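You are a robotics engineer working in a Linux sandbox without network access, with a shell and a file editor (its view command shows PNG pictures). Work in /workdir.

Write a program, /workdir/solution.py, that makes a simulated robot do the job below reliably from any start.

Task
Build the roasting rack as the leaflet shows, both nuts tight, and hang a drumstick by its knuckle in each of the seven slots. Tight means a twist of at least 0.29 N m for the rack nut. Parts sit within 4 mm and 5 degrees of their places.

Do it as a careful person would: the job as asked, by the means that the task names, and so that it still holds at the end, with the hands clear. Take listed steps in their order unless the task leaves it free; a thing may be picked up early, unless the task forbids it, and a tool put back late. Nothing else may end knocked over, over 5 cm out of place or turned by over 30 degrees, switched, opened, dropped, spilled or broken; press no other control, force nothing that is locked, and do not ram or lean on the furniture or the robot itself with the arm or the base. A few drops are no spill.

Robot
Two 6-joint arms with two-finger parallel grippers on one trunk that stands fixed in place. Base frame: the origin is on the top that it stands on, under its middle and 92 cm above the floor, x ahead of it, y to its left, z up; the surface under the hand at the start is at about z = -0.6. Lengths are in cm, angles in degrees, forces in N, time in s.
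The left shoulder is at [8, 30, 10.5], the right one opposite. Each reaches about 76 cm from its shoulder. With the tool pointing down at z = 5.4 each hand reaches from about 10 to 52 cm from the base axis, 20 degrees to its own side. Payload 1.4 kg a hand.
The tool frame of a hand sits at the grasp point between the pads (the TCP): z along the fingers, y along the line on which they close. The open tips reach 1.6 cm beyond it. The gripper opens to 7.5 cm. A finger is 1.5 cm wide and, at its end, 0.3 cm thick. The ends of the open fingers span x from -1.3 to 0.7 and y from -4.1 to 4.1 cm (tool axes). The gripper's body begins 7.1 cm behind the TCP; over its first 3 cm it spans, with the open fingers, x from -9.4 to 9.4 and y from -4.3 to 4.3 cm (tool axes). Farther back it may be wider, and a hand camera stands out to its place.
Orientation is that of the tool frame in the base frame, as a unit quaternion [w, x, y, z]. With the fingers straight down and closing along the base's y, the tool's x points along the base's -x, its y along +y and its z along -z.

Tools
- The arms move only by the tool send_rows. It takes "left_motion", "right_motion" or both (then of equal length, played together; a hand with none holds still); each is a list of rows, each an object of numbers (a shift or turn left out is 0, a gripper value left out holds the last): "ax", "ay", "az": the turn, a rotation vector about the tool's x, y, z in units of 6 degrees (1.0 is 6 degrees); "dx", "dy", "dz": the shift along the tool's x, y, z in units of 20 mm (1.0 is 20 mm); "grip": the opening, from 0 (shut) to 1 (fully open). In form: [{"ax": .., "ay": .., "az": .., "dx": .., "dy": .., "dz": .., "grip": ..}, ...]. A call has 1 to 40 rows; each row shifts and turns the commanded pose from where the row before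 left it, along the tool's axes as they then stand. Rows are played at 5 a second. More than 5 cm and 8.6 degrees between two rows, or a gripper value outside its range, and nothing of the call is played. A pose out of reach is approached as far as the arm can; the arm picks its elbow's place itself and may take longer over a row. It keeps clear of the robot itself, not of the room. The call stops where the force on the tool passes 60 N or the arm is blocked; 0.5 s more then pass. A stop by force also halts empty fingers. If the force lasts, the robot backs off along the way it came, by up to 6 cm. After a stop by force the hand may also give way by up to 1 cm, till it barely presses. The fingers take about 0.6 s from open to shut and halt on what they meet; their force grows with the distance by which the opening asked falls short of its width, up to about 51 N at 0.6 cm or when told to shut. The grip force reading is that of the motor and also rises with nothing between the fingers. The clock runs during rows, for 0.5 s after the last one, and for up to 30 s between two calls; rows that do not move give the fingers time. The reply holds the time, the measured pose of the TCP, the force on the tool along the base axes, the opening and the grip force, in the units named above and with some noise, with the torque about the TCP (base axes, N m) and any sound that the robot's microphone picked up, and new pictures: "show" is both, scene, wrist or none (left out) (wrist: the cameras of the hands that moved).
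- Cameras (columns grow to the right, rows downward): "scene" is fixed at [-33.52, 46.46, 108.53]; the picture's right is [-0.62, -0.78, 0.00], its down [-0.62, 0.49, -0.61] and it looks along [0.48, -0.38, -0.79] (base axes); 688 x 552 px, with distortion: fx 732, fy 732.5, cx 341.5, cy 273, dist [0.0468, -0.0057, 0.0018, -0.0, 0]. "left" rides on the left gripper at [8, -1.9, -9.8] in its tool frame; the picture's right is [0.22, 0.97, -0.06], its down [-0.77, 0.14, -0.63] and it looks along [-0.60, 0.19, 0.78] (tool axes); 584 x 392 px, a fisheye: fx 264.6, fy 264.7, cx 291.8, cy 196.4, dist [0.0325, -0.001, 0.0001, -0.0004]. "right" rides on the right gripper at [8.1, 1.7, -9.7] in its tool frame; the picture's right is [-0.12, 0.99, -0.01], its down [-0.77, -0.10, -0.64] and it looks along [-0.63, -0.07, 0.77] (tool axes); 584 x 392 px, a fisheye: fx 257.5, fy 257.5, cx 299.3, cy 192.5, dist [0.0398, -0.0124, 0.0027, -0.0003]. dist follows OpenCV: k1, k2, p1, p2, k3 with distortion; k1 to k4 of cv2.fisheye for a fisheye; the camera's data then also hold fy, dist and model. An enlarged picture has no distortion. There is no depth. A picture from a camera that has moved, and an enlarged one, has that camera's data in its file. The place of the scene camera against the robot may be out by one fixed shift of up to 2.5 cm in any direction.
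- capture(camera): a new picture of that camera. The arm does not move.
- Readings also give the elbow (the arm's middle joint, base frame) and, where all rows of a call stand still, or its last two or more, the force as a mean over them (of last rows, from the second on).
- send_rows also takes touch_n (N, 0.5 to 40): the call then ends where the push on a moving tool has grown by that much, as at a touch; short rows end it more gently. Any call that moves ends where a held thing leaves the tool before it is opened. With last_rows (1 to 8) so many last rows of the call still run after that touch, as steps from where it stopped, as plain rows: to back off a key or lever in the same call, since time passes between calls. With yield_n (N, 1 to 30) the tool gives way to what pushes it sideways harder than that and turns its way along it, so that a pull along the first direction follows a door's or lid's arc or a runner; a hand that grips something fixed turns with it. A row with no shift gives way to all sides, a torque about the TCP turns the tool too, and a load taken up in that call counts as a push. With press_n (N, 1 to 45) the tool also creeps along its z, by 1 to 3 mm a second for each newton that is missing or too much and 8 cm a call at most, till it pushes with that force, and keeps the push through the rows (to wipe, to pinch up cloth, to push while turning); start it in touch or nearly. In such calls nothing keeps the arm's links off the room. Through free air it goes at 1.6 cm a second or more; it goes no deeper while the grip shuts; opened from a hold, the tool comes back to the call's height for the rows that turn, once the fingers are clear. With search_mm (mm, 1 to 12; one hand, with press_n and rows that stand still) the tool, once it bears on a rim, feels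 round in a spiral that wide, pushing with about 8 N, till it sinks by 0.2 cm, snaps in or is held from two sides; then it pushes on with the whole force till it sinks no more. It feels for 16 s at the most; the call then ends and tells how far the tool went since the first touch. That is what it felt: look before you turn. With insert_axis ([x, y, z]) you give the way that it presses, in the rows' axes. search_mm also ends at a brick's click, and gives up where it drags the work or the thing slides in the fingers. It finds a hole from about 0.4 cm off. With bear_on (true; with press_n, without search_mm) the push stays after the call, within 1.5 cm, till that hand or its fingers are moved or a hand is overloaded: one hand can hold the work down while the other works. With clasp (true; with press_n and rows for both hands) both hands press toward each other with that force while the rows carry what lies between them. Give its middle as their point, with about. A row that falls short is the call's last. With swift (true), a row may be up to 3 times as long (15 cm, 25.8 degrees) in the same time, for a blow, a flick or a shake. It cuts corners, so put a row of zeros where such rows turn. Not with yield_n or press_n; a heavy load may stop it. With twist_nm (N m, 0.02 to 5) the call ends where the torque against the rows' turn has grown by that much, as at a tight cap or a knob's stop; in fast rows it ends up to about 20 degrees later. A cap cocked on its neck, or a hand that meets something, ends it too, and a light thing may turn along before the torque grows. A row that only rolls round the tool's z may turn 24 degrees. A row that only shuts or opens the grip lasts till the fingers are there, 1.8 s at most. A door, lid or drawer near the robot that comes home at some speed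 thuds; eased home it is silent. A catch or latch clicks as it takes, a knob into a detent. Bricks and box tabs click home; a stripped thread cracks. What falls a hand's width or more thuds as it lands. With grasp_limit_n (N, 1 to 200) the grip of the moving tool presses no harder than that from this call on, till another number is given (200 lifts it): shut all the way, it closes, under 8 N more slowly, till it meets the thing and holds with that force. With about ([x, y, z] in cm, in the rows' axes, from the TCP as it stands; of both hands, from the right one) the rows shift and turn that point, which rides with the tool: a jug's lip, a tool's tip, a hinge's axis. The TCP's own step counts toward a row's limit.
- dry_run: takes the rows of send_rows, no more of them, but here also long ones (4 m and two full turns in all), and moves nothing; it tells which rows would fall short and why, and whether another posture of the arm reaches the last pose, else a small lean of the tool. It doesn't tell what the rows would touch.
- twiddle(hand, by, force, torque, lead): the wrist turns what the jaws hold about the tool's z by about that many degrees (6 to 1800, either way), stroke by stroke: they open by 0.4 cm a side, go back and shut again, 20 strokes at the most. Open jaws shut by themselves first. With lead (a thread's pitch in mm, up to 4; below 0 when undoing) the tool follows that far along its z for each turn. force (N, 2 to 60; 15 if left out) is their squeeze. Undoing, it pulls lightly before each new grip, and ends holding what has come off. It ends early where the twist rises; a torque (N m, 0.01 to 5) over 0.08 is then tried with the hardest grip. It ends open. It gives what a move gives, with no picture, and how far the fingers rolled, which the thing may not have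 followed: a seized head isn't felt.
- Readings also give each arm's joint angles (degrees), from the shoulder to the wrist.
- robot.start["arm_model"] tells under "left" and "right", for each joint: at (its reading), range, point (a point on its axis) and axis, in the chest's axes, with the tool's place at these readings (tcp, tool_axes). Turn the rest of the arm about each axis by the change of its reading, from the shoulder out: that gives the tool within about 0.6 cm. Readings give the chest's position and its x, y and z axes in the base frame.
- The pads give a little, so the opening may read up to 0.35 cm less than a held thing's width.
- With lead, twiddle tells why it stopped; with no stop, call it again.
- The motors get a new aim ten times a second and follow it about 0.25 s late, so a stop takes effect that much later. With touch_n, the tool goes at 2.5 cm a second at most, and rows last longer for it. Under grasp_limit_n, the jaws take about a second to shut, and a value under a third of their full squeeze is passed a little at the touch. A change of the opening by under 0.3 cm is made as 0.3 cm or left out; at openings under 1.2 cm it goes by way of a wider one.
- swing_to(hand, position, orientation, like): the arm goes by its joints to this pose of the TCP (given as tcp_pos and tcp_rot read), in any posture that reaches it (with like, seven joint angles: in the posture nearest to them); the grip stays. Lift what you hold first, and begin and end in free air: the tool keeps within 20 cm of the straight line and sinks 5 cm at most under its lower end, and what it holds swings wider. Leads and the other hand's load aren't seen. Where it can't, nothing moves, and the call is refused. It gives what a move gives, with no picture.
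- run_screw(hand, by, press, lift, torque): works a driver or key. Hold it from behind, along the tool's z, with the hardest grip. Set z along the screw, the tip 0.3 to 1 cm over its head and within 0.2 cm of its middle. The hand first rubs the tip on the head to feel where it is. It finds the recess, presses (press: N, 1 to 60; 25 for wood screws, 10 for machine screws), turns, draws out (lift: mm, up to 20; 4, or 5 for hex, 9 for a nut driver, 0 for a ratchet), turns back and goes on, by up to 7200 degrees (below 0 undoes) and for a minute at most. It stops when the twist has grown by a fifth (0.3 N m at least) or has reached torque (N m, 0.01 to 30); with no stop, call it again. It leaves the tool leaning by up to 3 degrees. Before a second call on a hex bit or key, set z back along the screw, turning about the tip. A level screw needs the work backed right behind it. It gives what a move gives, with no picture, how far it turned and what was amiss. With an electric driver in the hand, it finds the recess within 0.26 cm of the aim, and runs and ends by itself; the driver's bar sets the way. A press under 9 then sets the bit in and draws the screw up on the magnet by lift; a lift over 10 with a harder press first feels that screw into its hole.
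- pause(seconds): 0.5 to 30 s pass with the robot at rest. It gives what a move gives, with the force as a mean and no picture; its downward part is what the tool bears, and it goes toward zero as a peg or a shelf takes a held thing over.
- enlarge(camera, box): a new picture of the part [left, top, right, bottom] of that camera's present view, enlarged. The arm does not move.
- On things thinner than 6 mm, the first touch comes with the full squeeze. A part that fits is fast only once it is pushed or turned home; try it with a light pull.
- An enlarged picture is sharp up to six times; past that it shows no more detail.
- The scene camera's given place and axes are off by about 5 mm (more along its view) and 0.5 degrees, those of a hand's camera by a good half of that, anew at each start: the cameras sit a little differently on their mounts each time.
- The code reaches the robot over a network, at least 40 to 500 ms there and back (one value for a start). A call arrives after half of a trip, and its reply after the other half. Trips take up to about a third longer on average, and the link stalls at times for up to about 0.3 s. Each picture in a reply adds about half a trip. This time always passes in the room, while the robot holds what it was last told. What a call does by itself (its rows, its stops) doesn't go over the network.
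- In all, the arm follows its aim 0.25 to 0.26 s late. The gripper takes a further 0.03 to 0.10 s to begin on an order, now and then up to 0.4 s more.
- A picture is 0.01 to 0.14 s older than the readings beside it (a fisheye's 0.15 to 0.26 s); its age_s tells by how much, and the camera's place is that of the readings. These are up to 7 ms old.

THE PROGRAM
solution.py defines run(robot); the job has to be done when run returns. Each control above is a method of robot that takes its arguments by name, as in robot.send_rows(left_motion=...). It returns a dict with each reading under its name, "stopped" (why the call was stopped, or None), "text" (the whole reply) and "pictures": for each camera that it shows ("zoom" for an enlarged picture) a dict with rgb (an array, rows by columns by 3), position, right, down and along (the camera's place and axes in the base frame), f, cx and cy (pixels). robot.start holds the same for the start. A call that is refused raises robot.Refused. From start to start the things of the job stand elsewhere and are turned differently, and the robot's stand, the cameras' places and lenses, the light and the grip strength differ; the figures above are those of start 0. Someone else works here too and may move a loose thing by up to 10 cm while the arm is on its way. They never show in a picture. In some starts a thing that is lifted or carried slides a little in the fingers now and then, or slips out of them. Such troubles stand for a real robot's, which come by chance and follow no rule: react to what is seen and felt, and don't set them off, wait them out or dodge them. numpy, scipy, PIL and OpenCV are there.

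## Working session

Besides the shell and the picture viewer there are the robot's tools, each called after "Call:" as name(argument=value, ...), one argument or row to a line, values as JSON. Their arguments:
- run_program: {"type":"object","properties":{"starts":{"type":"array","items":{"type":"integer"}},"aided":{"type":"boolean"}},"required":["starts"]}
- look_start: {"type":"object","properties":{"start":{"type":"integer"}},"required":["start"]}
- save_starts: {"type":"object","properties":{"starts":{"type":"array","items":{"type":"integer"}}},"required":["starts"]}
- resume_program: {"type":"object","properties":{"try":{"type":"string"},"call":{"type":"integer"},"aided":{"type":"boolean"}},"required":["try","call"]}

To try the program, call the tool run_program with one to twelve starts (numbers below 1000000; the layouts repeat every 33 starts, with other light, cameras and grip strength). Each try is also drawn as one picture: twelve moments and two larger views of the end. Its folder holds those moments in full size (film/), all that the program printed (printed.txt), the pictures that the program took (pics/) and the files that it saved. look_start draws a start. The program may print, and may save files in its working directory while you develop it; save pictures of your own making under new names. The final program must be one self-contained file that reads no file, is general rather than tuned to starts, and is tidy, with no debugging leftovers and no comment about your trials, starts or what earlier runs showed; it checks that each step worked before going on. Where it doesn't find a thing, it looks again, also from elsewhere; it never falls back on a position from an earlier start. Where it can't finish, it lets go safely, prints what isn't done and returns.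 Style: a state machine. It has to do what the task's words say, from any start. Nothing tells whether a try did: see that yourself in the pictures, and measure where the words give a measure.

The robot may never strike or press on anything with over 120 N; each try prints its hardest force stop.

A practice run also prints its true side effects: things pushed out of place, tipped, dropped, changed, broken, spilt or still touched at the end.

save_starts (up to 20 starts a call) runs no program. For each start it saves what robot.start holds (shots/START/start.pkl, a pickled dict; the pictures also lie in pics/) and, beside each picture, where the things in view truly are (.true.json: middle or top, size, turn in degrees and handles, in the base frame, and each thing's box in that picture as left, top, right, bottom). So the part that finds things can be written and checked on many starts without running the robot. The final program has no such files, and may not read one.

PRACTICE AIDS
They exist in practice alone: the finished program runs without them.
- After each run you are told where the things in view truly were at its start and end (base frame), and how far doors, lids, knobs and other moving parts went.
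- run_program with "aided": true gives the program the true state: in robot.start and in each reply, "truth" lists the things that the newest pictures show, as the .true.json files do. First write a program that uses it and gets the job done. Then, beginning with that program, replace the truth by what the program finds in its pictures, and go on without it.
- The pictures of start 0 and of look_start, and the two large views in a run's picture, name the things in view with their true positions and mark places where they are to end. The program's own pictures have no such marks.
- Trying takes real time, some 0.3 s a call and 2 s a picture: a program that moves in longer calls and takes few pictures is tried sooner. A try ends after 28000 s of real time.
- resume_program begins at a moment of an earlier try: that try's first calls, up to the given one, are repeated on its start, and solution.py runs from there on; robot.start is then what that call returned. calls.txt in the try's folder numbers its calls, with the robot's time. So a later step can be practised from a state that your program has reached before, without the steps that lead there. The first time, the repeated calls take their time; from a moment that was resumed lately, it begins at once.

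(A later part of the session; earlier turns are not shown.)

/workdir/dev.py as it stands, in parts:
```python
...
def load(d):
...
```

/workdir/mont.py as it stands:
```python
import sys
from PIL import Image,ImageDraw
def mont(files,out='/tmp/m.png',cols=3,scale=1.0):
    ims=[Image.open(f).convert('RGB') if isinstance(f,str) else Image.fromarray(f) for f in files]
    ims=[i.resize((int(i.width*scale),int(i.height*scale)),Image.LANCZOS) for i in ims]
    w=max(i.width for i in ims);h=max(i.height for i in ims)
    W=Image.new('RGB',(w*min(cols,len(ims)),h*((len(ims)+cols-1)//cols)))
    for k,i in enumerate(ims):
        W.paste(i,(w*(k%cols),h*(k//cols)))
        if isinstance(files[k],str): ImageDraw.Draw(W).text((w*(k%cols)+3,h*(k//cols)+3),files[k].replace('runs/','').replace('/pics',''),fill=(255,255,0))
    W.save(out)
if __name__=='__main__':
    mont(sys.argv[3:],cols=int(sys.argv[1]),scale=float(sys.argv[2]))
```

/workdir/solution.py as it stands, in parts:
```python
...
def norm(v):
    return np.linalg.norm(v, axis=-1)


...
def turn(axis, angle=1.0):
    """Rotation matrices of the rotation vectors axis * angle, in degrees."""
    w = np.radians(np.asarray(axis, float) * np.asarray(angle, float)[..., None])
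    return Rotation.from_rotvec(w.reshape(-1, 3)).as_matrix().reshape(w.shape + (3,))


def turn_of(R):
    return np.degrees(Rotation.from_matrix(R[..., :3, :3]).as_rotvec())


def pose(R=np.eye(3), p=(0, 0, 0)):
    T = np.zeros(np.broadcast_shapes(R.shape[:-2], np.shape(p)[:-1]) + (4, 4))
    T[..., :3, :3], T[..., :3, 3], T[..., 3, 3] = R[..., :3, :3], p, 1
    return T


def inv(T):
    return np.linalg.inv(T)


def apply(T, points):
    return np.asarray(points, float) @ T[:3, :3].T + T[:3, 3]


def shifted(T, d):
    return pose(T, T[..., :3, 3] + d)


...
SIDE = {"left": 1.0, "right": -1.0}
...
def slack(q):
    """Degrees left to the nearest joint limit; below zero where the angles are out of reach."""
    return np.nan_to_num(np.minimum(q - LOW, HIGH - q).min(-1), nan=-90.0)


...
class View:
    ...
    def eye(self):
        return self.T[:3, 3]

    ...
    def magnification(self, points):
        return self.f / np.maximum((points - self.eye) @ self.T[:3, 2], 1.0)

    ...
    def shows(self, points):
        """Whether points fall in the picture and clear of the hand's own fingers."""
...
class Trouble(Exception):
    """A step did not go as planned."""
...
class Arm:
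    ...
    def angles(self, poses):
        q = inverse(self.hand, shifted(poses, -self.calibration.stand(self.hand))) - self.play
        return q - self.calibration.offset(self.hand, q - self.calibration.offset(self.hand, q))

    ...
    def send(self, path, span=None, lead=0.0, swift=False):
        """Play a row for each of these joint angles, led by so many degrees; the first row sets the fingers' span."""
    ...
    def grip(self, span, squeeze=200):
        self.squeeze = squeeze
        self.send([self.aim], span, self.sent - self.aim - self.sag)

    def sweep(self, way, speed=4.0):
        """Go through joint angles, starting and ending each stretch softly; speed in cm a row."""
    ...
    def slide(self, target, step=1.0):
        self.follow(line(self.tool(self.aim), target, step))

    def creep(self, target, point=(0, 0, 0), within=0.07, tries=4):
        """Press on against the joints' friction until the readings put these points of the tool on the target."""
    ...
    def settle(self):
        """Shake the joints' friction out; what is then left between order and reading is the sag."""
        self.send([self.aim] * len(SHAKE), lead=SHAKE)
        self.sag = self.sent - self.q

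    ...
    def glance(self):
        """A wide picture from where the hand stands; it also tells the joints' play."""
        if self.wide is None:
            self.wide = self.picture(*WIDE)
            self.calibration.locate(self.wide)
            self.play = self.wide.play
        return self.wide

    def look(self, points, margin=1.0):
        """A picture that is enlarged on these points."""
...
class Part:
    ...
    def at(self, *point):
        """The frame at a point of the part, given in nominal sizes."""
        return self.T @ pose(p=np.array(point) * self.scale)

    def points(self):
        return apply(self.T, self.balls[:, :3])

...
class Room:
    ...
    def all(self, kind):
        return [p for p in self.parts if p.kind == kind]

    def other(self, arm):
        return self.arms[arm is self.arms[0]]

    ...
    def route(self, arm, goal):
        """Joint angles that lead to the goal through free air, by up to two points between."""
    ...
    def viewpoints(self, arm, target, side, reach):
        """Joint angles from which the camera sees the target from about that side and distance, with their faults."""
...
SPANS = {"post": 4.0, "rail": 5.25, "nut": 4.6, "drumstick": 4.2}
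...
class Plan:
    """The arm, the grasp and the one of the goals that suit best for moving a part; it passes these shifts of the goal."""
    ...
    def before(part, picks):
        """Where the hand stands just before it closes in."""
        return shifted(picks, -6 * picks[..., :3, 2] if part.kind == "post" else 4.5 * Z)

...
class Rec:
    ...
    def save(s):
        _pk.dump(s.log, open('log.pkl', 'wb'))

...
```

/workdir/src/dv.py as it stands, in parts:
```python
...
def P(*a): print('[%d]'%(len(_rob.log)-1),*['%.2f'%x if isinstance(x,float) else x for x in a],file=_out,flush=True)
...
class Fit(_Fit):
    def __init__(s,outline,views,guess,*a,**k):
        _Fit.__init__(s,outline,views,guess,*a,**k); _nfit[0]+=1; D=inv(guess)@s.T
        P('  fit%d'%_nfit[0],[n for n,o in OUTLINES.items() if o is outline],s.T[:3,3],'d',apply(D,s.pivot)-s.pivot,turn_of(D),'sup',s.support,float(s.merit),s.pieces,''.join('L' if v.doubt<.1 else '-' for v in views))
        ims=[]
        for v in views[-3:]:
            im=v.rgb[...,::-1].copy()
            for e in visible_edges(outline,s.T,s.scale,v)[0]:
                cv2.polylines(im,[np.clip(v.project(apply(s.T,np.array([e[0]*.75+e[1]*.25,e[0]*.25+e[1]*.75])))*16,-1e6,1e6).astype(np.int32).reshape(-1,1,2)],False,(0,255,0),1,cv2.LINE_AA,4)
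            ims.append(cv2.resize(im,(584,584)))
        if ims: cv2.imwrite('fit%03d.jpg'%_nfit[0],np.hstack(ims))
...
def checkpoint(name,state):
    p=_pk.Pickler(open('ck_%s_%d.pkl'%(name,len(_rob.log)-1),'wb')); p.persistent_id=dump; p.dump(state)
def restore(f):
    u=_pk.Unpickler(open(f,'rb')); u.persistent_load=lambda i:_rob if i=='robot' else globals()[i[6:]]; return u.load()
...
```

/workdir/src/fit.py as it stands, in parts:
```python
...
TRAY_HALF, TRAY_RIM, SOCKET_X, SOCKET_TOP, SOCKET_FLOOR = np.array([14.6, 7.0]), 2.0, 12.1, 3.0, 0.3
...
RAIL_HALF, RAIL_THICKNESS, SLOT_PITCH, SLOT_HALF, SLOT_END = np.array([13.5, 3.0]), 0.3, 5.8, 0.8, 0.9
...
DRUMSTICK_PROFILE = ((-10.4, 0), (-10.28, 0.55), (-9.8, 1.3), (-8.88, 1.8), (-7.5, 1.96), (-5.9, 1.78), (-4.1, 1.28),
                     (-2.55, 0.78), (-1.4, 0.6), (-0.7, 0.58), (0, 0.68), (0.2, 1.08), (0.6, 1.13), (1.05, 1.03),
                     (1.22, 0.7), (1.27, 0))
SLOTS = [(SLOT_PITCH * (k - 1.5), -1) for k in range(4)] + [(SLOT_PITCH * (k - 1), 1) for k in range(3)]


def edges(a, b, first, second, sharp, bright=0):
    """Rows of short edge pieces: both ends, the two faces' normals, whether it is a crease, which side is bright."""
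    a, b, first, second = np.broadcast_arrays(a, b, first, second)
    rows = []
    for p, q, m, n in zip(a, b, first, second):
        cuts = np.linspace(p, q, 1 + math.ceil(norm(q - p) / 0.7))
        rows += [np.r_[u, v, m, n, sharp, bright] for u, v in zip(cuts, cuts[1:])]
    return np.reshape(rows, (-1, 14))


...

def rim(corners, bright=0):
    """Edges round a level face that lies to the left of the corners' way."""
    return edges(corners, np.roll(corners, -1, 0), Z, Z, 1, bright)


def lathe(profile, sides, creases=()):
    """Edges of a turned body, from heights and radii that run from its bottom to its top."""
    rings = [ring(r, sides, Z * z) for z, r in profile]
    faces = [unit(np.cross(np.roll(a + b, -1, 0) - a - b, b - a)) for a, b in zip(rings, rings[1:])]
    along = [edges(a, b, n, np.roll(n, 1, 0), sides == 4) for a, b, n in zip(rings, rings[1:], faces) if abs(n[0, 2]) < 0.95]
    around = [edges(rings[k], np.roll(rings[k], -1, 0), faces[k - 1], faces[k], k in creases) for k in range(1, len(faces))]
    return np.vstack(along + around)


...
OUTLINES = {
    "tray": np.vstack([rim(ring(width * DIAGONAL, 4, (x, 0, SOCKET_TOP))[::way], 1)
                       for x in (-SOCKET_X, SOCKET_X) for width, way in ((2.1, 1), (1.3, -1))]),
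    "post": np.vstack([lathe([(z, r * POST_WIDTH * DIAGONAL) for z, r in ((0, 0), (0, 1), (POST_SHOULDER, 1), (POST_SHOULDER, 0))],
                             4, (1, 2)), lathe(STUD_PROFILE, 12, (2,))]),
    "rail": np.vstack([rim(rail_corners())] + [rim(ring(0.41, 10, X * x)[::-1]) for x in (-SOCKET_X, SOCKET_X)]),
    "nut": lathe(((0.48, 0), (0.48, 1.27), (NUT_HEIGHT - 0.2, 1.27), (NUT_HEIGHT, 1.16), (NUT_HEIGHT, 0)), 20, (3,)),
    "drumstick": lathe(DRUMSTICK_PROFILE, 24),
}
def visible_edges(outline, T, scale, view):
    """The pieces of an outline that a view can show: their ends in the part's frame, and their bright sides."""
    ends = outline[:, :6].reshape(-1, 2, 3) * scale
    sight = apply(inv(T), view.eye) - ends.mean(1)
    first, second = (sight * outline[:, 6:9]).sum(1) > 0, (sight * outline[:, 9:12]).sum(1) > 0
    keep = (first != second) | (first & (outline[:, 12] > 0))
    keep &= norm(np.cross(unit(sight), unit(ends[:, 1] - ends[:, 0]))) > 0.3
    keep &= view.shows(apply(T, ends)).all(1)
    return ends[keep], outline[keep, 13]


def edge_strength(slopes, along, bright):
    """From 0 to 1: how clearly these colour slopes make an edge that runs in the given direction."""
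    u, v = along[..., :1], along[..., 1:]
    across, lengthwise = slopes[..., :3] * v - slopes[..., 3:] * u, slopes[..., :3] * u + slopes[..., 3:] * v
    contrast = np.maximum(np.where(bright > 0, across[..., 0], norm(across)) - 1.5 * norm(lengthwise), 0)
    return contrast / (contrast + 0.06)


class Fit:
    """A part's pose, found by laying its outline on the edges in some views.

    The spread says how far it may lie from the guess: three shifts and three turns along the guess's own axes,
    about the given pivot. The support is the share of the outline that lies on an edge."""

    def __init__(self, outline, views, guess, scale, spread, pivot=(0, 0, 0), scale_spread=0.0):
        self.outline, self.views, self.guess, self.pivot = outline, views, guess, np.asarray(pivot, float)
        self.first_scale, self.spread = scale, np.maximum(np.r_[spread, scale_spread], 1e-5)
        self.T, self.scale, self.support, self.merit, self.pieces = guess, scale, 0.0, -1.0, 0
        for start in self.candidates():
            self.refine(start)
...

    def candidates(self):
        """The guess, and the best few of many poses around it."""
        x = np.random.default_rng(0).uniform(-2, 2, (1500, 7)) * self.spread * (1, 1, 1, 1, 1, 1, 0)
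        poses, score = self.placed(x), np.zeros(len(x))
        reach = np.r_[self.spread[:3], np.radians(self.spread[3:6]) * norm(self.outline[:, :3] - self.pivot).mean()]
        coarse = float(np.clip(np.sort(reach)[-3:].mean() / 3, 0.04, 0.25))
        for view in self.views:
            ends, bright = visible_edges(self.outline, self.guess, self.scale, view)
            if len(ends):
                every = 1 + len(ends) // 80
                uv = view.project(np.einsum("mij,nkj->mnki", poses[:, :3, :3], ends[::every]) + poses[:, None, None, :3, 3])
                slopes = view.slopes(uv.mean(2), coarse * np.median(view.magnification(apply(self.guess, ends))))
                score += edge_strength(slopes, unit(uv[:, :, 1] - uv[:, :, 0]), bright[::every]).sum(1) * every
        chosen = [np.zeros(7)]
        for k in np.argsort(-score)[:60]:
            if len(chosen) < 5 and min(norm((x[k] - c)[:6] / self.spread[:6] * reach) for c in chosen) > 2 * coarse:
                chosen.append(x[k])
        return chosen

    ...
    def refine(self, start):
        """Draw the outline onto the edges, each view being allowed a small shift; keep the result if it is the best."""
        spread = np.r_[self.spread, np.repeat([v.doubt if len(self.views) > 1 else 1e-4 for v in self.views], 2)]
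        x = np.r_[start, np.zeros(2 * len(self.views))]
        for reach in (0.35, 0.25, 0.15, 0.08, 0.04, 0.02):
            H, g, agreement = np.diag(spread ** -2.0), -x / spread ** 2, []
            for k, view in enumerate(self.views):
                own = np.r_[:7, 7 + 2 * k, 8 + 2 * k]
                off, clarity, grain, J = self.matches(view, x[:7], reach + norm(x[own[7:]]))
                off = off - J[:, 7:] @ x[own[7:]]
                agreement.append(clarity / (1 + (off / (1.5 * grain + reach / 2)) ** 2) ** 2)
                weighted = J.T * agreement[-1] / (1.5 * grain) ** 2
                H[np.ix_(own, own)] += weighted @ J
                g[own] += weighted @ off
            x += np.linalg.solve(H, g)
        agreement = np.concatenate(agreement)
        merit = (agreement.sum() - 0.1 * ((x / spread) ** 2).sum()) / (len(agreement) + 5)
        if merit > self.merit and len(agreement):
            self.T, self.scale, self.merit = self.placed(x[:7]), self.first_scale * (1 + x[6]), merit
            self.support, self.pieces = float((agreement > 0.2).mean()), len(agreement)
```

Call:
run_program(
  starts=[0],
)

```text
start 0: the program ran to its end; ended at 198 s after 119 calls; force stops 0; side effects: drumstick broken; picture: runs/009_start0/film.png
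truly, at the start (base frame, cm): drip tray middle [19.9, 4.0, 0.8], turned -86.0 degrees; rack post middle [35.7, 14.2, 7.4], turned 99.0 degrees; rack post middle [40.1, -5.6, 7.4], turned 109.0 degrees; slotted rail middle [44.0, 5.9, 1.4], turned 98.0 degrees; chicken drumstick middle [19.0, 28.9, 1.7], turned -3.0 degrees; chicken drumstick middle [26.0, 29.9, 1.7], turned -157.0 degrees; chicken drumstick middle [33.1, 27.6, 1.7], turned -6.0 degrees; chicken drumstick middle [18.7, -21.8, 1.8], turned -28.0 degrees; chicken drumstick middle [27.4, -24.1, 1.8], turned 166.0 degrees; chicken drumstick middle [34.1, -22.9, 1.8], turned -168.0 degrees; chicken drumstick middle [42.5, -24.4, 1.8], turned -156.0 degrees; rack nut middle [35.1, 6.3, 1.0], turned -66.0 degrees; rack nut middle [36.4, 0.5, 1.0], turned 43.0 degrees; long chicken board middle [31.5, -22.6, -0.2], turned -93.0 degrees; short chicken board middle [26.0, 28.3, -0.3], turned -86.0 degrees; front left burner knob middle [26.5, -43.4, 0.1], turned to 0.0 degrees (shut 0.0, open 180.0)
truly, at the end (base frame, cm): drip tray middle [19.9, 4.0, 0.8], turned -86.0 degrees; rack post middle [35.8, 14.2, 7.4], turned 99.0 degrees; rack post middle [40.2, -5.5, 7.4], turned 109.0 degrees; slotted rail middle [44.0, 5.9, 1.4], turned 98.0 degrees; chicken drumstick middle [19.0, 28.9, 1.7], turned -3.0 degrees; chicken drumstick middle [26.0, 29.9, 1.7], turned -157.0 degrees; chicken drumstick middle [33.1, 27.6, 1.7], turned -6.0 degrees; chicken drumstick middle [18.7, -21.8, 1.8], turned -28.0 degrees; chicken drumstick middle [27.5, -24.1, 1.8], turned 167.0 degrees; chicken drumstick middle [33.7, -12.9, 1.3], turned 168.0 degrees; chicken drumstick middle [42.5, -24.4, 1.8], turned -156.0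 degrees; rack nut middle [35.1, 6.3, 1.0], turned -66.0 degrees; rack nut middle [36.5, 0.5, 1.0], turned 43.0 degrees; long chicken board middle [31.5, -22.6, -0.2], turned -93.0 degrees; short chicken board middle [26.0, 28.3, -0.3], turned -86.0 degrees; rack parts board middle [41.0, 5.2, 0.7], turned -83.0 degrees
truly, parts that move: front left burner knob turns from 0 (shut) to 180 (open) degrees: 0 at the start, 0 to 0 on the way, 0 at the end; kettle lid turns from 0 (shut) to 82 (open) degrees: -0 at the start, -0 to -0 on the way, -0 at the end; kettle switch turns from 0 (shut) to 14 (open) degrees: 0 at the start, 0 to 0 on the way, 0 at the end; top left unit drawer slides from 0 (shut) to 475 (open) mm: 0 at the start, 0 to 0 on the way, 0 at the end
```

```bash
cd /workdir && d=$(ls -d runs/* | tail -1); cat $d/out.txt; ls $d; tail -3 $d/calls.txt | cut -c1-200
```

```text
[49]   fit1 ['drumstick'] [ 28.33 -19.99   2.11] d [ 0.05 -0.13 -0.2 ] [-0.47  0.34 -0.  ] sup 0.83 0.52 767 LLLLLLLLLL
[53]   fit2 ['drumstick'] [ 28.3  -20.07   2.11] d [ 0.01 -0.   -0.08] [ 0.19 -0.05  0.  ] sup 0.78 0.48 80 L
[54] miss [-0.09 -0.03  0.26] [-0.2 -0.7  0.9]
[56] miss [-0.06 -0.01 -0.01] [0.2 0.2 0.1]
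[57] open 1.75 50.80
[61]   fit3 ['drumstick'] [ 28.11 -19.37  13.52] d [-0.01 -0.01 -0.01] [-0.04 -0.    0.  ] sup 0.68 0.35 22 L
[61] F 200 open 1.71 51.00 tilt 160.42 knuckle [-0.13  0.05  0.72] [-0.3   0.62 -1.96]
[64]   fit4 ['drumstick'] [ 28.09 -19.37  13.65] d [ 0.    0.   -0.01] [ 0.02 -0.18 -0.  ] sup 0.58 0.35 26 L
[64] F 20 open 1.75 22.40 tilt 161.18 knuckle [-0.11  0.06  0.68] [ 0.21  0.67 -1.37]
[67]   fit5 ['drumstick'] [ 28.08 -19.44  13.69] d [-0.  0. -0.] [ 0.03 -0.08 -0.  ] sup 0.55 0.35 31 L
[67] F 10 open 1.80 13.10 tilt 163.68 knuckle [-0.1   0.05  0.65] [ 0.14  0.52 -1.59]
[70]   fit6 ['drumstick'] [ 28.05 -19.47  12.44] d [-0.05 -0.03 -0.01] [ 0.24 -0.63  0.  ] sup 0.44 0.27 78 L
[70] F 6 open 1.84 8.00 tilt 58.42 knuckle [-0.17  0.1   1.15] [-0.4   0.59 -1.82]
[73]   fit7 ['drumstick'] [ 28.17 -19.35  11.8 ] d [-0.01  0.01 -0.04] [-0.05  0.12  0.  ] sup 0.72 0.44 50 L
[73] F 4 open 1.84 7.40 tilt 17.62 knuckle [0.2  0.   1.34] [-0.46  0.38 -2.26]
[76]   fit8 ['drumstick'] [ 28.15 -19.39  11.69] d [ 0.01  0.01 -0.03] [-0.47 -1.11  0.  ] sup 0.78 0.44 50 L
[76] F 3 open 1.85 5.60 tilt 19.70 knuckle [ 0.29 -0.    1.43] [-0.47  0.46 -1.9 ]
[79]   fit9 ['drumstick'] [ 28.18 -19.38  11.67] d [-0.01  0.01 -0.  ] [-0.05  0.01  0.  ] sup 0.78 0.43 50 L
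[79] F 2 open 1.85 6.10 tilt 19.53 knuckle [ 0.29 -0.03  1.46] [-0.34  0.54 -2.16]
[82]   fit10 ['drumstick'] [ 28.19 -19.23  11.4 ] d [-0.01 -0.02 -0.02] [ 0.15 -0.09  0.  ] sup 0.64 0.34 77 L
[82] F 1.50 open 1.87 5.10 tilt 4.01 knuckle [0.45 0.01 1.63] [-0.58  0.32 -1.78]
[85]   fit11 ['drumstick'] [ 28.23 -19.16  11.38] d [-0.02  0.02 -0.  ] [-0.08  0.9   0.  ] sup 0.65 0.37 77 L
[85] F 1 open 1.87 5.10 tilt 3.19 knuckle [ 0.42 -0.01  1.69] [-0.22  0.51 -1.81]
[89]   fit12 ['drumstick'] [ 32.93 -18.87   2.12] d [ 0.03 -0.26 -0.23] [0.48 0.55 0.  ] sup 0.84 0.52 785 LLLLLLLLLL
[93]   fit13 ['drumstick'] [ 32.96 -18.83   2.11] d [0.02 0.03 0.03] [-0.16 -0.28 -0.  ] sup 0.90 0.53 90 L
[94] miss [-0.04  0.16  0.17] [ 0.1 -0.3  1.1]
[98] miss [-0.12  0.03 -0.01] [ 1.5 -1.1 -0.3]
[99] open 2.11 17.30
[103]   fit14 ['drumstick'] [ 32.96 -19.02  13.33] d [ 0.01 -0.01  0.01] [ 0.16 -0.06 -0.  ] sup 0.88 0.61 43 L
[103] F 20 open 2.11 17.30 tilt 123.32 knuckle [-0.04  0.04  0.67] [-1.36 -1.38 -2.11]
[106]   fit15 ['drumstick'] [ 33.03 -18.94  13.38] d [0.01 0.   0.  ] [ 0.02 -0.02  0.  ] sup 0.86 0.58 43 L
[106] F 8 open 2.12 11.70 tilt 123.51 knuckle [-0.01  0.04  0.63] [-1.45 -1.08 -2.28]
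[109]   fit16 ['drumstick'] [ 33.03 -18.65  12.2 ] d [-0.01  0.03 -0.01] [-0.01  0.12  0.  ] sup 0.41 0.26 82 L
[109] F 5 open 2.18 2.70 tilt 24.13 knuckle [0.22 0.23 0.83] [-1.48 -1.75 -1.94]
[112]   fit17 ['drumstick'] [ 33.02 -18.6   12.21] d [-0.   -0.02 -0.01] [ 0.37 -0.28 -0.  ] sup 0.47 0.26 83 L
[112] F 3 open 2.18 2.60 tilt 20.94 knuckle [0.22 0.2  0.81] [-1.53 -1.69 -1.99]
[115]   fit18 ['drumstick'] [ 32.99 -18.54  12.21] d [ 0.01 -0.02 -0.  ] [0.45 0.11 0.  ] sup 0.55 0.34 78 L
[115] F 2 open 2.18 1.90 tilt 18.84 knuckle [0.23 0.13 0.79] [-1.48 -1.55 -2.02]
calls.txt
ck_survey_49.pkl
film
film.png
fit001.jpg
fit002.jpg
fit003.jpg
fit004.jpg
fit005.jpg
fit006.jpg
fit007.jpg
fit008.jpg
fit009.jpg
fit010.jpg
fit011.jpg
fit012.jpg
fit013.jpg
fit014.jpg
fit015.jpg
fit016.jpg
fit017.jpg
fit018.jpg
log.pkl
out.txt
pics
printed.txt
solution.py
117 194.4 s send_rows
118 195.4 s send_rows
119 197.6 s send_rows
```

```bash
cd /workdir && python3 mont.py 4 0.65 runs/009_start0/fit0{03,06,07,11,13,14,16,18}.jpg
```

```text
(no output)
```

View /tmp/m.png

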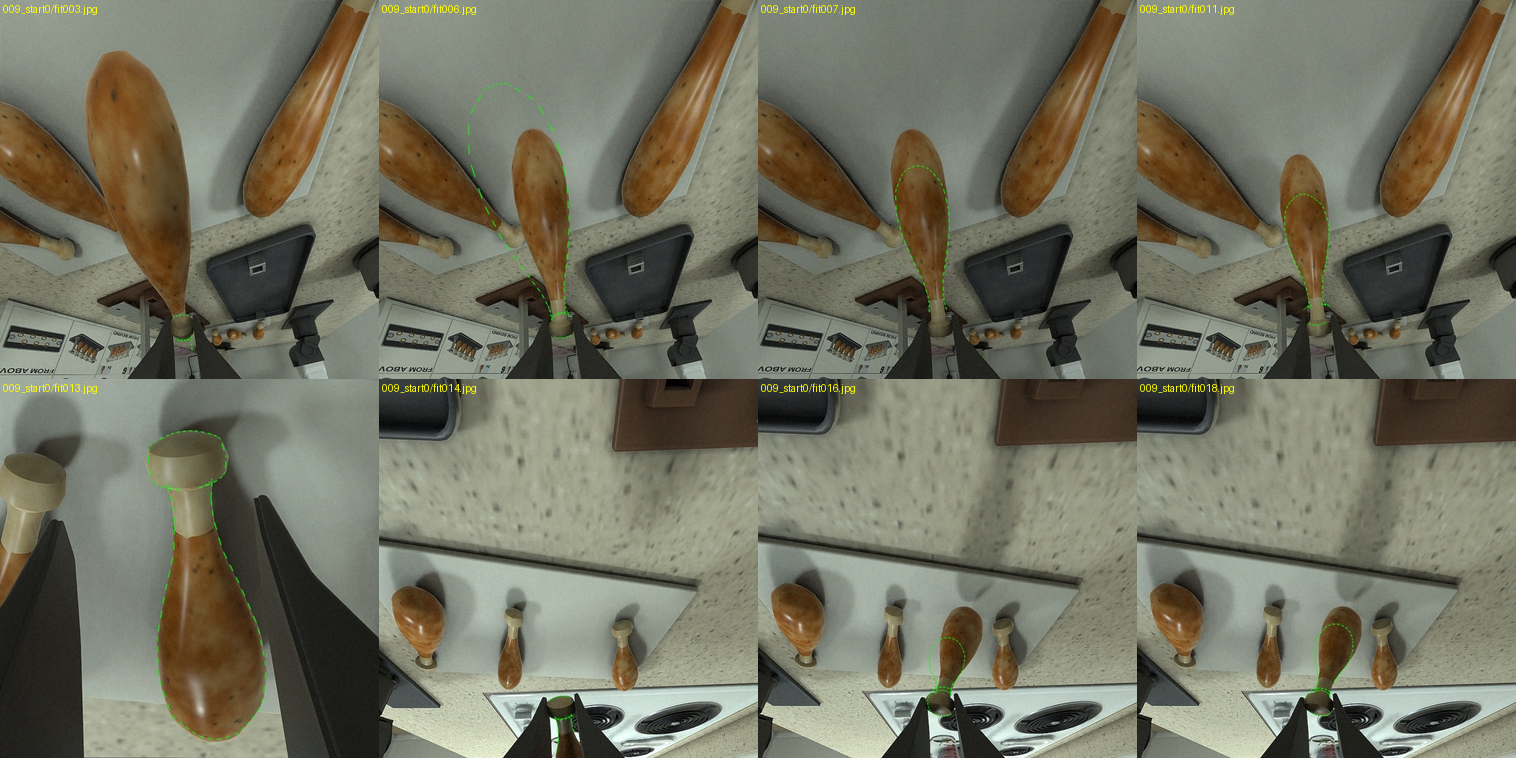

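```bash
cd /workdir
python3 - <<'E'
s=open('src/fit.py').read()
s=s.replace('''def edges(a, b, first, second, sharp, bright=0):
    """Rows of short edge pieces: both ends, the two faces' normals, whether it is a crease, which side is bright."""''','''# How a part's colour differs from what lies beside it, where that is known.
ANY, BRIGHTER, REDDER = (0, 0, 0), (1, 0, 0), (0, 0.4, 0.25)


def edges(a, b, first, second, sharp, cue):
    """Rows of short edge pieces: both ends, the faces' normals right and left, whether it is a crease, its cue."""''').replace('SLOTS = [(SLOT_PITCH * (k - 1.5), -1) for k in range(4)] + [(SLOT_PITCH * (k - 1), 1) for k in range(3)]\n\n\n','SLOTS = [(SLOT_PITCH * (k - 1.5), -1) for k in range(4)] + [(SLOT_PITCH * (k - 1), 1) for k in range(3)]\n')
s=s.replace('(-1, 14)','(-1, 16)').replace('def rim(corners, bright=0)','def rim(corners, cue=ANY)').replace('def lathe(profile, sides, creases=()):','def lathe(profile, sides, creases=(), cue=ANY):').replace('sides == 4) for','sides == 4, cue) for').replace('k in creases) for','k in creases, cue) for').replace('[::way], 1)','[::way], BRIGHTER)')
s=s.replace('"drumstick": lathe(DRUMSTICK_PROFILE, 24)','"drumstick": np.vstack([lathe(DRUMSTICK_PROFILE[:9], 24, cue=REDDER), lathe(DRUMSTICK_PROFILE[8:], 16)])')
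s=s.replace('''    return ends[keep], outline[keep, 13]''','''    return np.where(second[:, None, None], ends, ends[:, ::-1])[keep], outline[keep, 13:]''').replace('and their bright sides','and their cues')
s=s.replace('np.where(bright > 0, across[..., 0], norm(across)) - 1.5 * norm(lengthwise)','np.where(cue.any(-1), (across * cue).sum(-1) - abs((lengthwise * cue).sum(-1)),\n                                   norm(across) - 1.5 * norm(lengthwise))').replace('bright','cue')
a=s.index('    The spread says');b=s.index('    def candidates')
s=s[:a]+'''    The spread says how far it may lie from the guess: three shifts and three turns in the given frame.
    The support is the share of the outline that lies on an edge."""

    def __init__(self, outline, views, guess, scale, frame, spread, scale_spread=0.0):
        self.outline, self.views, self.guess, self.frame = outline, views, guess, frame
        self.first_scale, self.spread = scale, np.maximum(np.r_[spread, scale_spread], 1e-5)
        self.T, self.scale, self.support, self.merit, self.pieces = guess, scale, 0.0, -1.0, 0
        for start in self.candidates():
            self.refine(start)

    def placed(self, x):
        return self.frame @ pose(turn(x[..., 3:6]), x[..., :3]) @ inv(self.frame) @ self.guess

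'''+s[b:]
s=s.replace('''        reach = np.r_[self.spread[:3], np.radians(self.spread[3:6]) * norm(self.outline[:, :3] - self.pivot).mean()]''','''        levers = norm(np.cross(apply(inv(self.frame) @ self.guess, self.outline[:, :3])[:, None], np.eye(3))).mean(0)
        reach = self.spread[:6] * np.r_[1, 1, 1, np.radians(levers)]''')
s=s.replace('''        spread = np.r_[self.spread, np.repeat([v.doubt if len(self.views) > 1 else 1e-4 for v in self.views], 2)]''','''        apart = any(norm(v.eye - self.views[0].eye) > 0.1 for v in self.views)
        spread = np.r_[self.spread, np.repeat([v.doubt if apart else 1e-4 for v in self.views], 2)]''')
open('src/fit.py','w').write(s)
s=open('src/dv.py').read()
s=s.replace("D=inv(guess)@s.T","D=inv(s.frame)@s.T@inv(guess)@s.frame").replace("apply(D,s.pivot)-s.pivot","D[:3,3]")
open('src/dv.py','w').write(s)
E
cat > src/job.py <<'E'


# ------------------------------------------------------------------ the job
SQUEEZE = {"post": 200, "rail": 200, "nut": 25, "drumstick": 8}


class Job:
    def __init__(self, room):
        self.room = room
        self.tray, self.rail = room.all("tray")[0], room.all("rail")[0]
        self.scale = self.tray.scale

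    def park(self, arm):
        side = SIDE[arm.hand]
        rest = np.array([side * np.clip(1.5 * (side * self.tray.T[1, 3] - 6), 0, 40), -20, 84, 86, 0, 0])
        if norm(rest - arm.aim) > 1:
            arm.sweep(self.room.route(arm, rest))

    def travel(self, arm, q):
        self.park(self.room.other(arm))
        if slack(q) < -1:
            raise Trouble("a pose is out of reach")
        arm.sweep(self.room.route(arm, q), 2.5 if arm.load else 4.0)

    def inspect(self, points, side, reach, margin=1.5):
        """An enlarged picture of some points, taken from about that side by the hand that can do it best."""
        target = np.reshape(points, (-1, 3)).mean(0)
        choices = [c for arm in self.room.arms for c in self.room.viewpoints(arm, target, side, reach)]
        if not choices:
            raise Trouble("no hand can look there")
        _, arm, q = min(choices, key=lambda c: c[0])
        self.travel(arm, q)
        return arm.look(points, margin)

    def track(self, part, views, spread, centre=None):
        frame = pose(p=part.points().mean(0) if centre is None else centre)
        fit = Fit(part.outline, views, part.T, part.scale, frame, spread)
        if fit.support < 0.5:
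            raise Trouble(f"the {part.kind} is not where it was")
        part.T = fit.T

    def held(self, arm, views):
        """The pose of the hand's load."""
        tool = views[0].tool
        fit = Fit(arm.load.outline, views, tool @ arm.hold, self.scale, tool, (0.06, 0.04, 0.06, 0.3, 0.7, 0.3))
        return fit.T

    def pick(self, plan, part):
        arm = plan.arm
        arm.grip(SPANS[part.kind] * self.scale)
        self.travel(arm, arm.angles(plan.before(part, part.T @ plan.grasp)))
        self.track(part, [arm.look(part.points(), 2)], (0.25, 0.25, 0.02, 0.1, 0.1, {"nut": 0, "rail": 1}.get(part.kind, 3)))
        arm.slide(part.T @ plan.grasp)
        arm.creep(part.T @ plan.grasp)
        P('miss', (inv(part.T @ plan.grasp) @ arm.tool())[:3, 3], arm.force)
        arm.grip(0, SQUEEZE[part.kind])
        P('open', arm.opening, arm.force)
        self.track(part, [arm.look(part.points(), 2)], (0.1, 0.1, 0.01, 0.3, 0.3, 0 if part.kind == "nut" else 1.5))
        arm.load, arm.hold = part, inv(arm.tool()) @ part.T
        P('hold', (arm.hold @ plan.grasp)[:3, 3], turn_of(arm.hold @ plan.grasp))

    def let_go(self, arm):
        arm.grip(SPANS[arm.load.kind] * self.scale)
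        arm.load, arm.sag = None, np.zeros(6)
E
cat > src/e7.py <<'E'

def run(robot):
    global _rob
    _rob=robot=Rec(robot)
    try:
        room,V=restore('/workdir/runs/009_start0/ck_survey_49.pkl'); J=Job(room); s=J.scale; tray=J.tray
        for p in room.parts:
            p.outline=OUTLINES[p.kind]; c=p.points().mean(0)
            vs=sorted([v for v in V if v.shows(p.points()).mean()>.6],key=lambda v:-v.magnification(c))[:6]
            J.track(p,vs,(.3,.3,.1,.1,.1,0 if p.kind=='nut' else 2))
        checkpoint('fit',J)
        for post,x in zip(sorted(room.all('post'),key=lambda p:p.T[1,3]),(SOCKET_X,-SOCKET_X)):
            plan=Plan(room,post,tray.at(x,0,SOCKET_FLOOR)@pose(turn(Z,np.arange(4)*90)),[0*Z,4*Z]); a=plan.arm; rel=inv(tray.T)@plan.goal; D=(SOCKET_TOP-SOCKET_FLOOR)*s
            J.pick(plan,post); a.slide(shifted(a.tool(),4*Z)); hold=a.hold
            def tgt(gap,off=0): return shifted(tray.T@rel,Z*(D+gap)+off)@inv(hold)
            def see():
                nonlocal hold
                c=tray.at(x,0,SOCKET_TOP)[:3,3]; vs=[a.glance(),a.look([c,(a.tool()@hold)[:3,3]],2.5)]
                J.track(tray,vs,(.2,.2,.01,0,0,.7),c); T=J.held(a,vs); hold=inv(a.tool())@T; m=T[:3,3]-tray.at(x,0,SOCKET_TOP)[:3,3]; P('foot',m,turn_of(T@inv(tray.T@rel)),'play',a.play); return m
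            J.travel(a,a.angles(tgt(2))); a.settle(); P('sag',a.sag); see()
            for off in (.2*X,.2*Y,-.12*X,-.12*Y,0*X,0*X):
                a.slide(tgt(.3,off),.4)
                for k in range(3):
                    a.creep(tgt(.3,off),hold[:3,3],.05)
                    if norm((see()-off)[:2])<.06: break
                a.slide(tgt(-1,off),.2); P('off',off,'down',(a.tool()@hold)[:3,3]-tray.at(x,0,SOCKET_TOP)[:3,3],a.force)
            a.slide(tgt(-D-1),.4); P('home',(a.tool()@hold)[:3,3]-tray.at(x,0,SOCKET_TOP)[:3,3],a.force)
            a.aim=a.q; a.send([a.aim]); J.let_go(a); post.T=tray.T@rel; a.slide(Plan.before(post,a.tool())); J.track(post,[a.look(post.points())],(.05,.05,.2,.5,.5,2),post.T[:3,3])
        checkpoint('posts',J)
    except Exception: P(_tb.format_exc())
    finally: robot.save()
E
cat src/{kin,cam,fit,arm,room,plan,job,rec,dv,e7}.py > solution.py
```

```text
(no output)
```

Call:
resume_program(
  try="009_start0",
  call=49,
)

```text
start 0: the program ran to its end; ended at 312 s after 228 calls; force stops 0; side effects: the hand isn't clear of roast post; picture: runs/010_start0/film.png
truly, at the start (base frame, cm): drip tray middle [19.9, 4.0, 0.8], turned -86.0 degrees; rack post middle [35.7, 14.2, 7.4], turned 99.0 degrees; rack post middle [40.1, -5.6, 7.4], turned 109.0 degrees; slotted rail middle [44.0, 5.9, 1.4], turned 98.0 degrees; chicken drumstick middle [19.0, 28.9, 1.7], turned -3.0 degrees; chicken drumstick middle [26.0, 29.9, 1.7], turned -157.0 degrees; chicken drumstick middle [33.1, 27.6, 1.7], turned -6.0 degrees; chicken drumstick middle [18.7, -21.8, 1.8], turned -28.0 degrees; chicken drumstick middle [27.4, -24.1, 1.8], turned 166.0 degrees; chicken drumstick middle [34.1, -22.9, 1.8],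 turned -168.0 degrees; chicken drumstick middle [42.5, -24.4, 1.8], turned -156.0 degrees; rack nut middle [35.1, 6.3, 1.0], turned -66.0 degrees; rack nut middle [36.4, 0.5, 1.0], turned 43.0 degrees; long chicken board middle [31.5, -22.6, -0.2], turned -93.0 degrees; short chicken board middle [26.0, 28.3, -0.3], turned -86.0 degrees; front left burner knob middle [26.5, -43.4, 0.1], turned to 0.0 degrees (shut 0.0, open 180.0)
truly, at the end (base frame, cm): drip tray middle [19.9, 4.0, 0.8], turned -86.0 degrees; rack post middle [19.1, 15.8, 7.1], turned 94.0 degrees; rack post middle [20.9, -7.7, 7.1], turned 96.0 degrees; slotted rail middle [44.0, 5.9, 1.4], turned 98.0 degrees; chicken drumstick middle [19.0, 28.9, 1.7], turned -3.0 degrees; chicken drumstick middle [26.0, 29.9, 1.7], turned -157.0 degrees; chicken drumstick middle [33.1, 27.6, 1.7], turned -6.0 degrees; chicken drumstick middle [18.7, -21.8, 1.8], turned -28.0 degrees; chicken drumstick middle [27.4, -24.1, 1.8], turned 166.0 degrees; chicken drumstick middle [34.1, -22.9, 1.8], turned -168.0 degrees; chicken drumstick middle [42.5, -24.4, 1.8], turned -156.0 degrees; rack nut middle [35.1, 6.3, 1.0], turned -66.0 degrees; rack nut middle [36.4, 0.5, 1.0], turned 43.0 degrees; short chicken board middle [26.0, 28.3, -0.3], turned -86.0 degrees; long chicken board middle [31.5, -22.6, -0.2], turned -93.0 degrees; rack parts board middle [41.0, 5.2, 0.7], turned -83.0 degrees
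truly, parts that move: front left burner knob turns from 0 (shut) to 180 (open) degrees: 0 at the start, 0 to 0 on the way, 0 at the end; kettle lid turns from 0 (shut) to 82 (open) degrees: -0 at the start, -0 to -0 on the way, -0 at the end; kettle switch turns from 0 (shut) to 14 (open) degrees: 0 at the start, 0 to 0 on the way, 0 at the end; top left unit drawer slides from 0 (shut) to 475 (open) mm: 0 at the start, 0 to 0 on the way, 0 at the end
```

```bash
cd /workdir && d=$(ls -d runs/* | tail -1); echo $d; head -17 $d/out.txt; tail -n +18 $d/out.txt | grep -v "  fit"; tail -1 $d/calls.txt
```

```text
runs/010_start0
[0]   fit1 ['tray'] [19.93  3.81  0.03] d [ 0.03 -0.19  0.08] [0.03 0.   0.01] sup 0.98 0.65 234 LLLLLL
[0]   fit2 ['post'] [35.77 13.87  0.8 ] d [ 0.07 -0.32  0.08] [-0.04  0.   -1.78] sup 0.77 0.45 416 LLLLLL
[0]   fit3 ['post'] [40.01 -5.85  0.81] d [-0.09 -0.25  0.09] [ 0.01 -0.03 -0.05] sup 0.67 0.38 477 LLLLLL
[0]   fit4 ['rail'] [43.94  5.55  2.17] d [-0.06 -0.35  0.03] [-0.   -0.1  -0.36] sup 0.86 0.53 1033 LLLLLL
[0]   fit5 ['drumstick'] [18.86 24.27  1.97] d [ 0.11 -0.24  0.06] [ 0.   -0.   -0.28] sup 0.82 0.48 324 LLLLL
[0]   fit6 ['drumstick'] [24.41 33.73  1.97] d [ 0.12 -0.22  0.05] [-0.01 -0.   -0.18] sup 0.91 0.54 359 LLLLLL
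[0]   fit7 ['drumstick'] [32.64 22.94  2.09] d [ 0.03 -0.28  0.17] [ 0.03 -0.   -0.35] sup 0.89 0.52 403 LLLLLL
[0]   fit8 ['drumstick'] [ 16.42 -25.91   2.04] d [-0.2  -0.23  0.02] [ 0.02 -0.01 -0.16] sup 0.85 0.51 363 LLLLL
[0]   fit9 ['drumstick'] [ 28.34 -19.99   2.07] d [-0.15 -0.16  0.05] [ 0.01 -0.   -0.43] sup 0.86 0.51 370 LLLLLL
[0]   fit10 ['drumstick'] [ 32.94 -18.86   2.07] d [-0.22 -0.26  0.06] [0.01 0.   0.31] sup 0.88 0.52 403 LLLLLL
[0]   fit11 ['drumstick'] [ 40.62 -20.65   2.06] d [-0.13 -0.29  0.05] [ 0.01  0.   -0.55] sup 0.87 0.53 423 LLLLLL
[0]   fit12 ['nut'] [35.07  6.04  0.75] d [-0.03 -0.26  0.02] [-0.01  0.   -0.  ] sup 0.86 0.58 247 LLLLLL
[0]   fit13 ['nut'] [36.35  0.17  0.77] d [-0.05 -0.33  0.04] [-0.  0.  0.] sup 0.90 0.63 230 LLLLLL
[5]   fit14 ['post'] [40.13 -5.69  0.81] d [0.12 0.16 0.01] [-0.    0.02  0.31] sup 0.96 0.55 91 L
[10] miss [0.07 0.04 0.08] [-0.2 -1.3 -1. ]
[11] open 1.10 [-1.91 -1.58 -0.24]
[13]   fit15 ['post'] [40.16 -5.74  0.81] d [ 0.03 -0.02  0.  ] [-0.18 -0.03 -1.77] sup 0.83 0.43 48 L
[13] hold [ 0.06 -0.11  0.14] [0.88 0.12 1.64]
[16] sag [ 0.02 -0.28 -0.1   0.02 -0.01  0.15]
[18] foot [-0.21  0.01  1.72] [-0.43  0.57 -0.04] play [ 0.27  0.08  0.02  0.02 -0.09 -0.06]
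[25] foot [ 0.5  -0.02  0.35] [ 0.06 -0.72  0.06] play [-0.02  0.09  0.06  0.01  0.23  0.04]
[31] foot [-0.23  0.22  0.37] [0.3  1.19 0.07] play [ 0.25  0.05  0.04  0.03 -0.09 -0.06]
[37] foot [ 0.29 -0.09  0.29] [-0.03 -0.1  -0.22] play [ 0.18  0.05  0.02 -0.   -0.06  0.02]
[38] off [0.2 0.  0. ] down [ 0.32  0.09 -0.07] [0.  0.9 6.9]
[44] foot [0.34 0.12 0.34] [ 0.02 -1.21 -0.09] play [ 0.01  0.04  0.04 -0.02 -0.04 -0.02]
[50] foot [-0.42  0.21  0.3 ] [0.2  1.07 0.1 ] play [ 0.2   0.03 -0.   -0.05 -0.09 -0.02]
[55] foot [0.32 0.05 0.32] [-0.22 -1.04 -0.41] play [-0.15  0.04  0.03  0.01 -0.    0.06]
[56] off [0.  0.2 0. ] down [ 0.24  0.15 -0.06] [-0.2  0.4  9.6]
[61] foot [-0.42  0.09  0.31] [ 0.2   1.18 -0.07] play [ 0.06 -0.   -0.    0.03 -0.05 -0.01]
[67] foot [-0.17  0.1   0.32] [ 0.05  0.1  -0.01] play [ 0.06  0.04  0.04 -0.02 -0.05  0.01]
[73] foot [-0.22  0.    0.15] [0.04 0.06 0.3 ] play [ 0.06  0.03  0.03  0.01 -0.1  -0.01]
[74] off [-0.12 -0.   -0.  ] down [-0.1   0.12 -0.05] [0.2 1.  6.5]
[81] foot [-0.04 -0.24  0.23] [-0.17  0.24 -0.09] play [-0.11  0.04  0.02 -0.03 -0.08 -0.04]
[87] foot [-0.07 -0.07  0.2 ] [-0.11 -0.11 -0.  ] play [-0.16  0.03  0.02 -0.   -0.07  0.06]
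[93] foot [-0.12 -0.    0.33] [-0.02  0.1   0.4 ] play [ 0.24  0.05  0.03  0.01 -0.03 -0.01]
[94] off [-0.   -0.12 -0.  ] down [-0.1  -0.03 -0.1 ] [0.9 0.5 6.7]
[101] foot [ 0.09 -0.01  0.38] [ 0.1  -0.01 -0.07] play [-0.03  0.03  0.02 -0.02 -0.02  0.01]
[107] foot [-0.14  0.04  0.31] [0.05 0.04 0.25] play [ 0.21  0.04  0.06  0.06 -0.01 -0.05]
[112] foot [0.33 0.03 0.35] [ 0.11 -1.18 -0.  ] play [ 0.03  0.04  0.03  0.   -0.01 -0.02]
[113] off [0. 0. 0.] down [ 0.13 -0.   -0.05] [-0.1  1.2  8.1]
[120] foot [-0.22  0.    0.28] [0.1  0.89 0.17] play [ 0.21  0.03  0.    0.03 -0.05 -0.06]
[126] foot [-0.04 -0.01  0.29] [-0.02  0.34 -0.06] play [ 0.19  0.01 -0.    0.03 -0.02  0.08]
[127] off [0. 0. 0.] down [ 0.09  0.01 -0.95] [0.2 1.6 1.4]
[128] home [ 0.03  0.02 -2.6 ] [-0.7  1.   9.5]
[142] miss [-0.05  0.01  0.03] [ 1.5 -0.4  1.2]
[143] open 1.10 [ 0.97 -0.37  0.39]
[145] hold [ 0.18  0.02 -0.11] [ 0.03  0.2  -0.25]
[148] sag [-0.05 -0.31  0.04 -0.48  0.24  0.16]
[150] foot [-0.24  0.2   1.7 ] [ 0.93  0.61 -0.01] play [-0.08  0.07  0.19 -0.17  0.29  0.09]
[157] foot [ 0.15 -0.09  0.32] [-0.1   0.07  0.08] play [-0.01  0.08  0.09 -0.1   0.26  0.03]
[163] foot [ 0.19 -0.12  0.34] [-0.34 -0.17 -0.01] play [-0.    0.03  0.07 -0.05  0.27  0.06]
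[169] foot [ 0.14 -0.08  0.33] [-0.32 -0.17 -0.03] play [ 0.01  0.07  0.1  -0.15  0.18 -0.03]
[170] off [0.2 0.  0. ] down [ 0.32 -0.23 -0.01] [-1.1 -0.1  9.1]
[177] foot [0.18 0.2  0.31] [ 0.06 -0.22 -0.24] play [ 0.    0.03  0.07 -0.06  0.15 -0.06]
[183] foot [0.03 0.23 0.27] [ 0.12 -0.1  -0.02] play [-0.03  0.04  0.08 -0.09  0.19 -0.03]
[184] off [0.  0.2 0. ] down [ 0.17  0.11 -0.02] [-0.7  0.1  8.7]
[188] foot [-0.11  0.08  0.29] [ 0.33 -0.04  0.17] play [-0.03  0.01  0.09 -0.09  0.23  0.03]
[194] foot [-0.21 -0.04  0.22] [-0.11  0.11  0.31] play [-0.06  0.03  0.09 -0.13  0.14  0.05]
[200] foot [-0.07 -0.09  0.29] [-0.02 -0.    0.02] play [-0.1   0.    0.06 -0.04  0.22  0.03]
[201] off [-0.12 -0.   -0.  ] down [ 0.03 -0.04 -0.86] [ 0.5 -0.6  0. ]
[207] foot [ 0.   -0.1   0.33] [-0.12 -0.06  0.03] play [-0.05 -0.01  0.04 -0.03  0.15  0.06]
[208] off [-0.   -0.12 -0.  ] down [ 0.1  -0.18 -0.02] [0.1 1.5 8.7]
[215] foot [-0.03 -0.05  0.21] [-0.36 -0.15 -0.04] play [-0.06  0.02  0.05 -0.06  0.1  -0.  ]
[216] off [0. 0. 0.] down [ 0.08 -0.05 -0.91] [ 0.3 -0.1  0.3]
[221] foot [-0.02  0.    0.32] [-0.13 -0.1  -0.14] play [-0.21  0.01  0.05 -0.02  0.13  0.07]
[222] off [0. 0. 0.] down [-0.01 -0.06 -0.82] [0.5 0.2 0.8]
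[223] home [-0.02 -0.11 -2.55] [-0.5  0.8 11.5]
277 311.7 s enlarge
```

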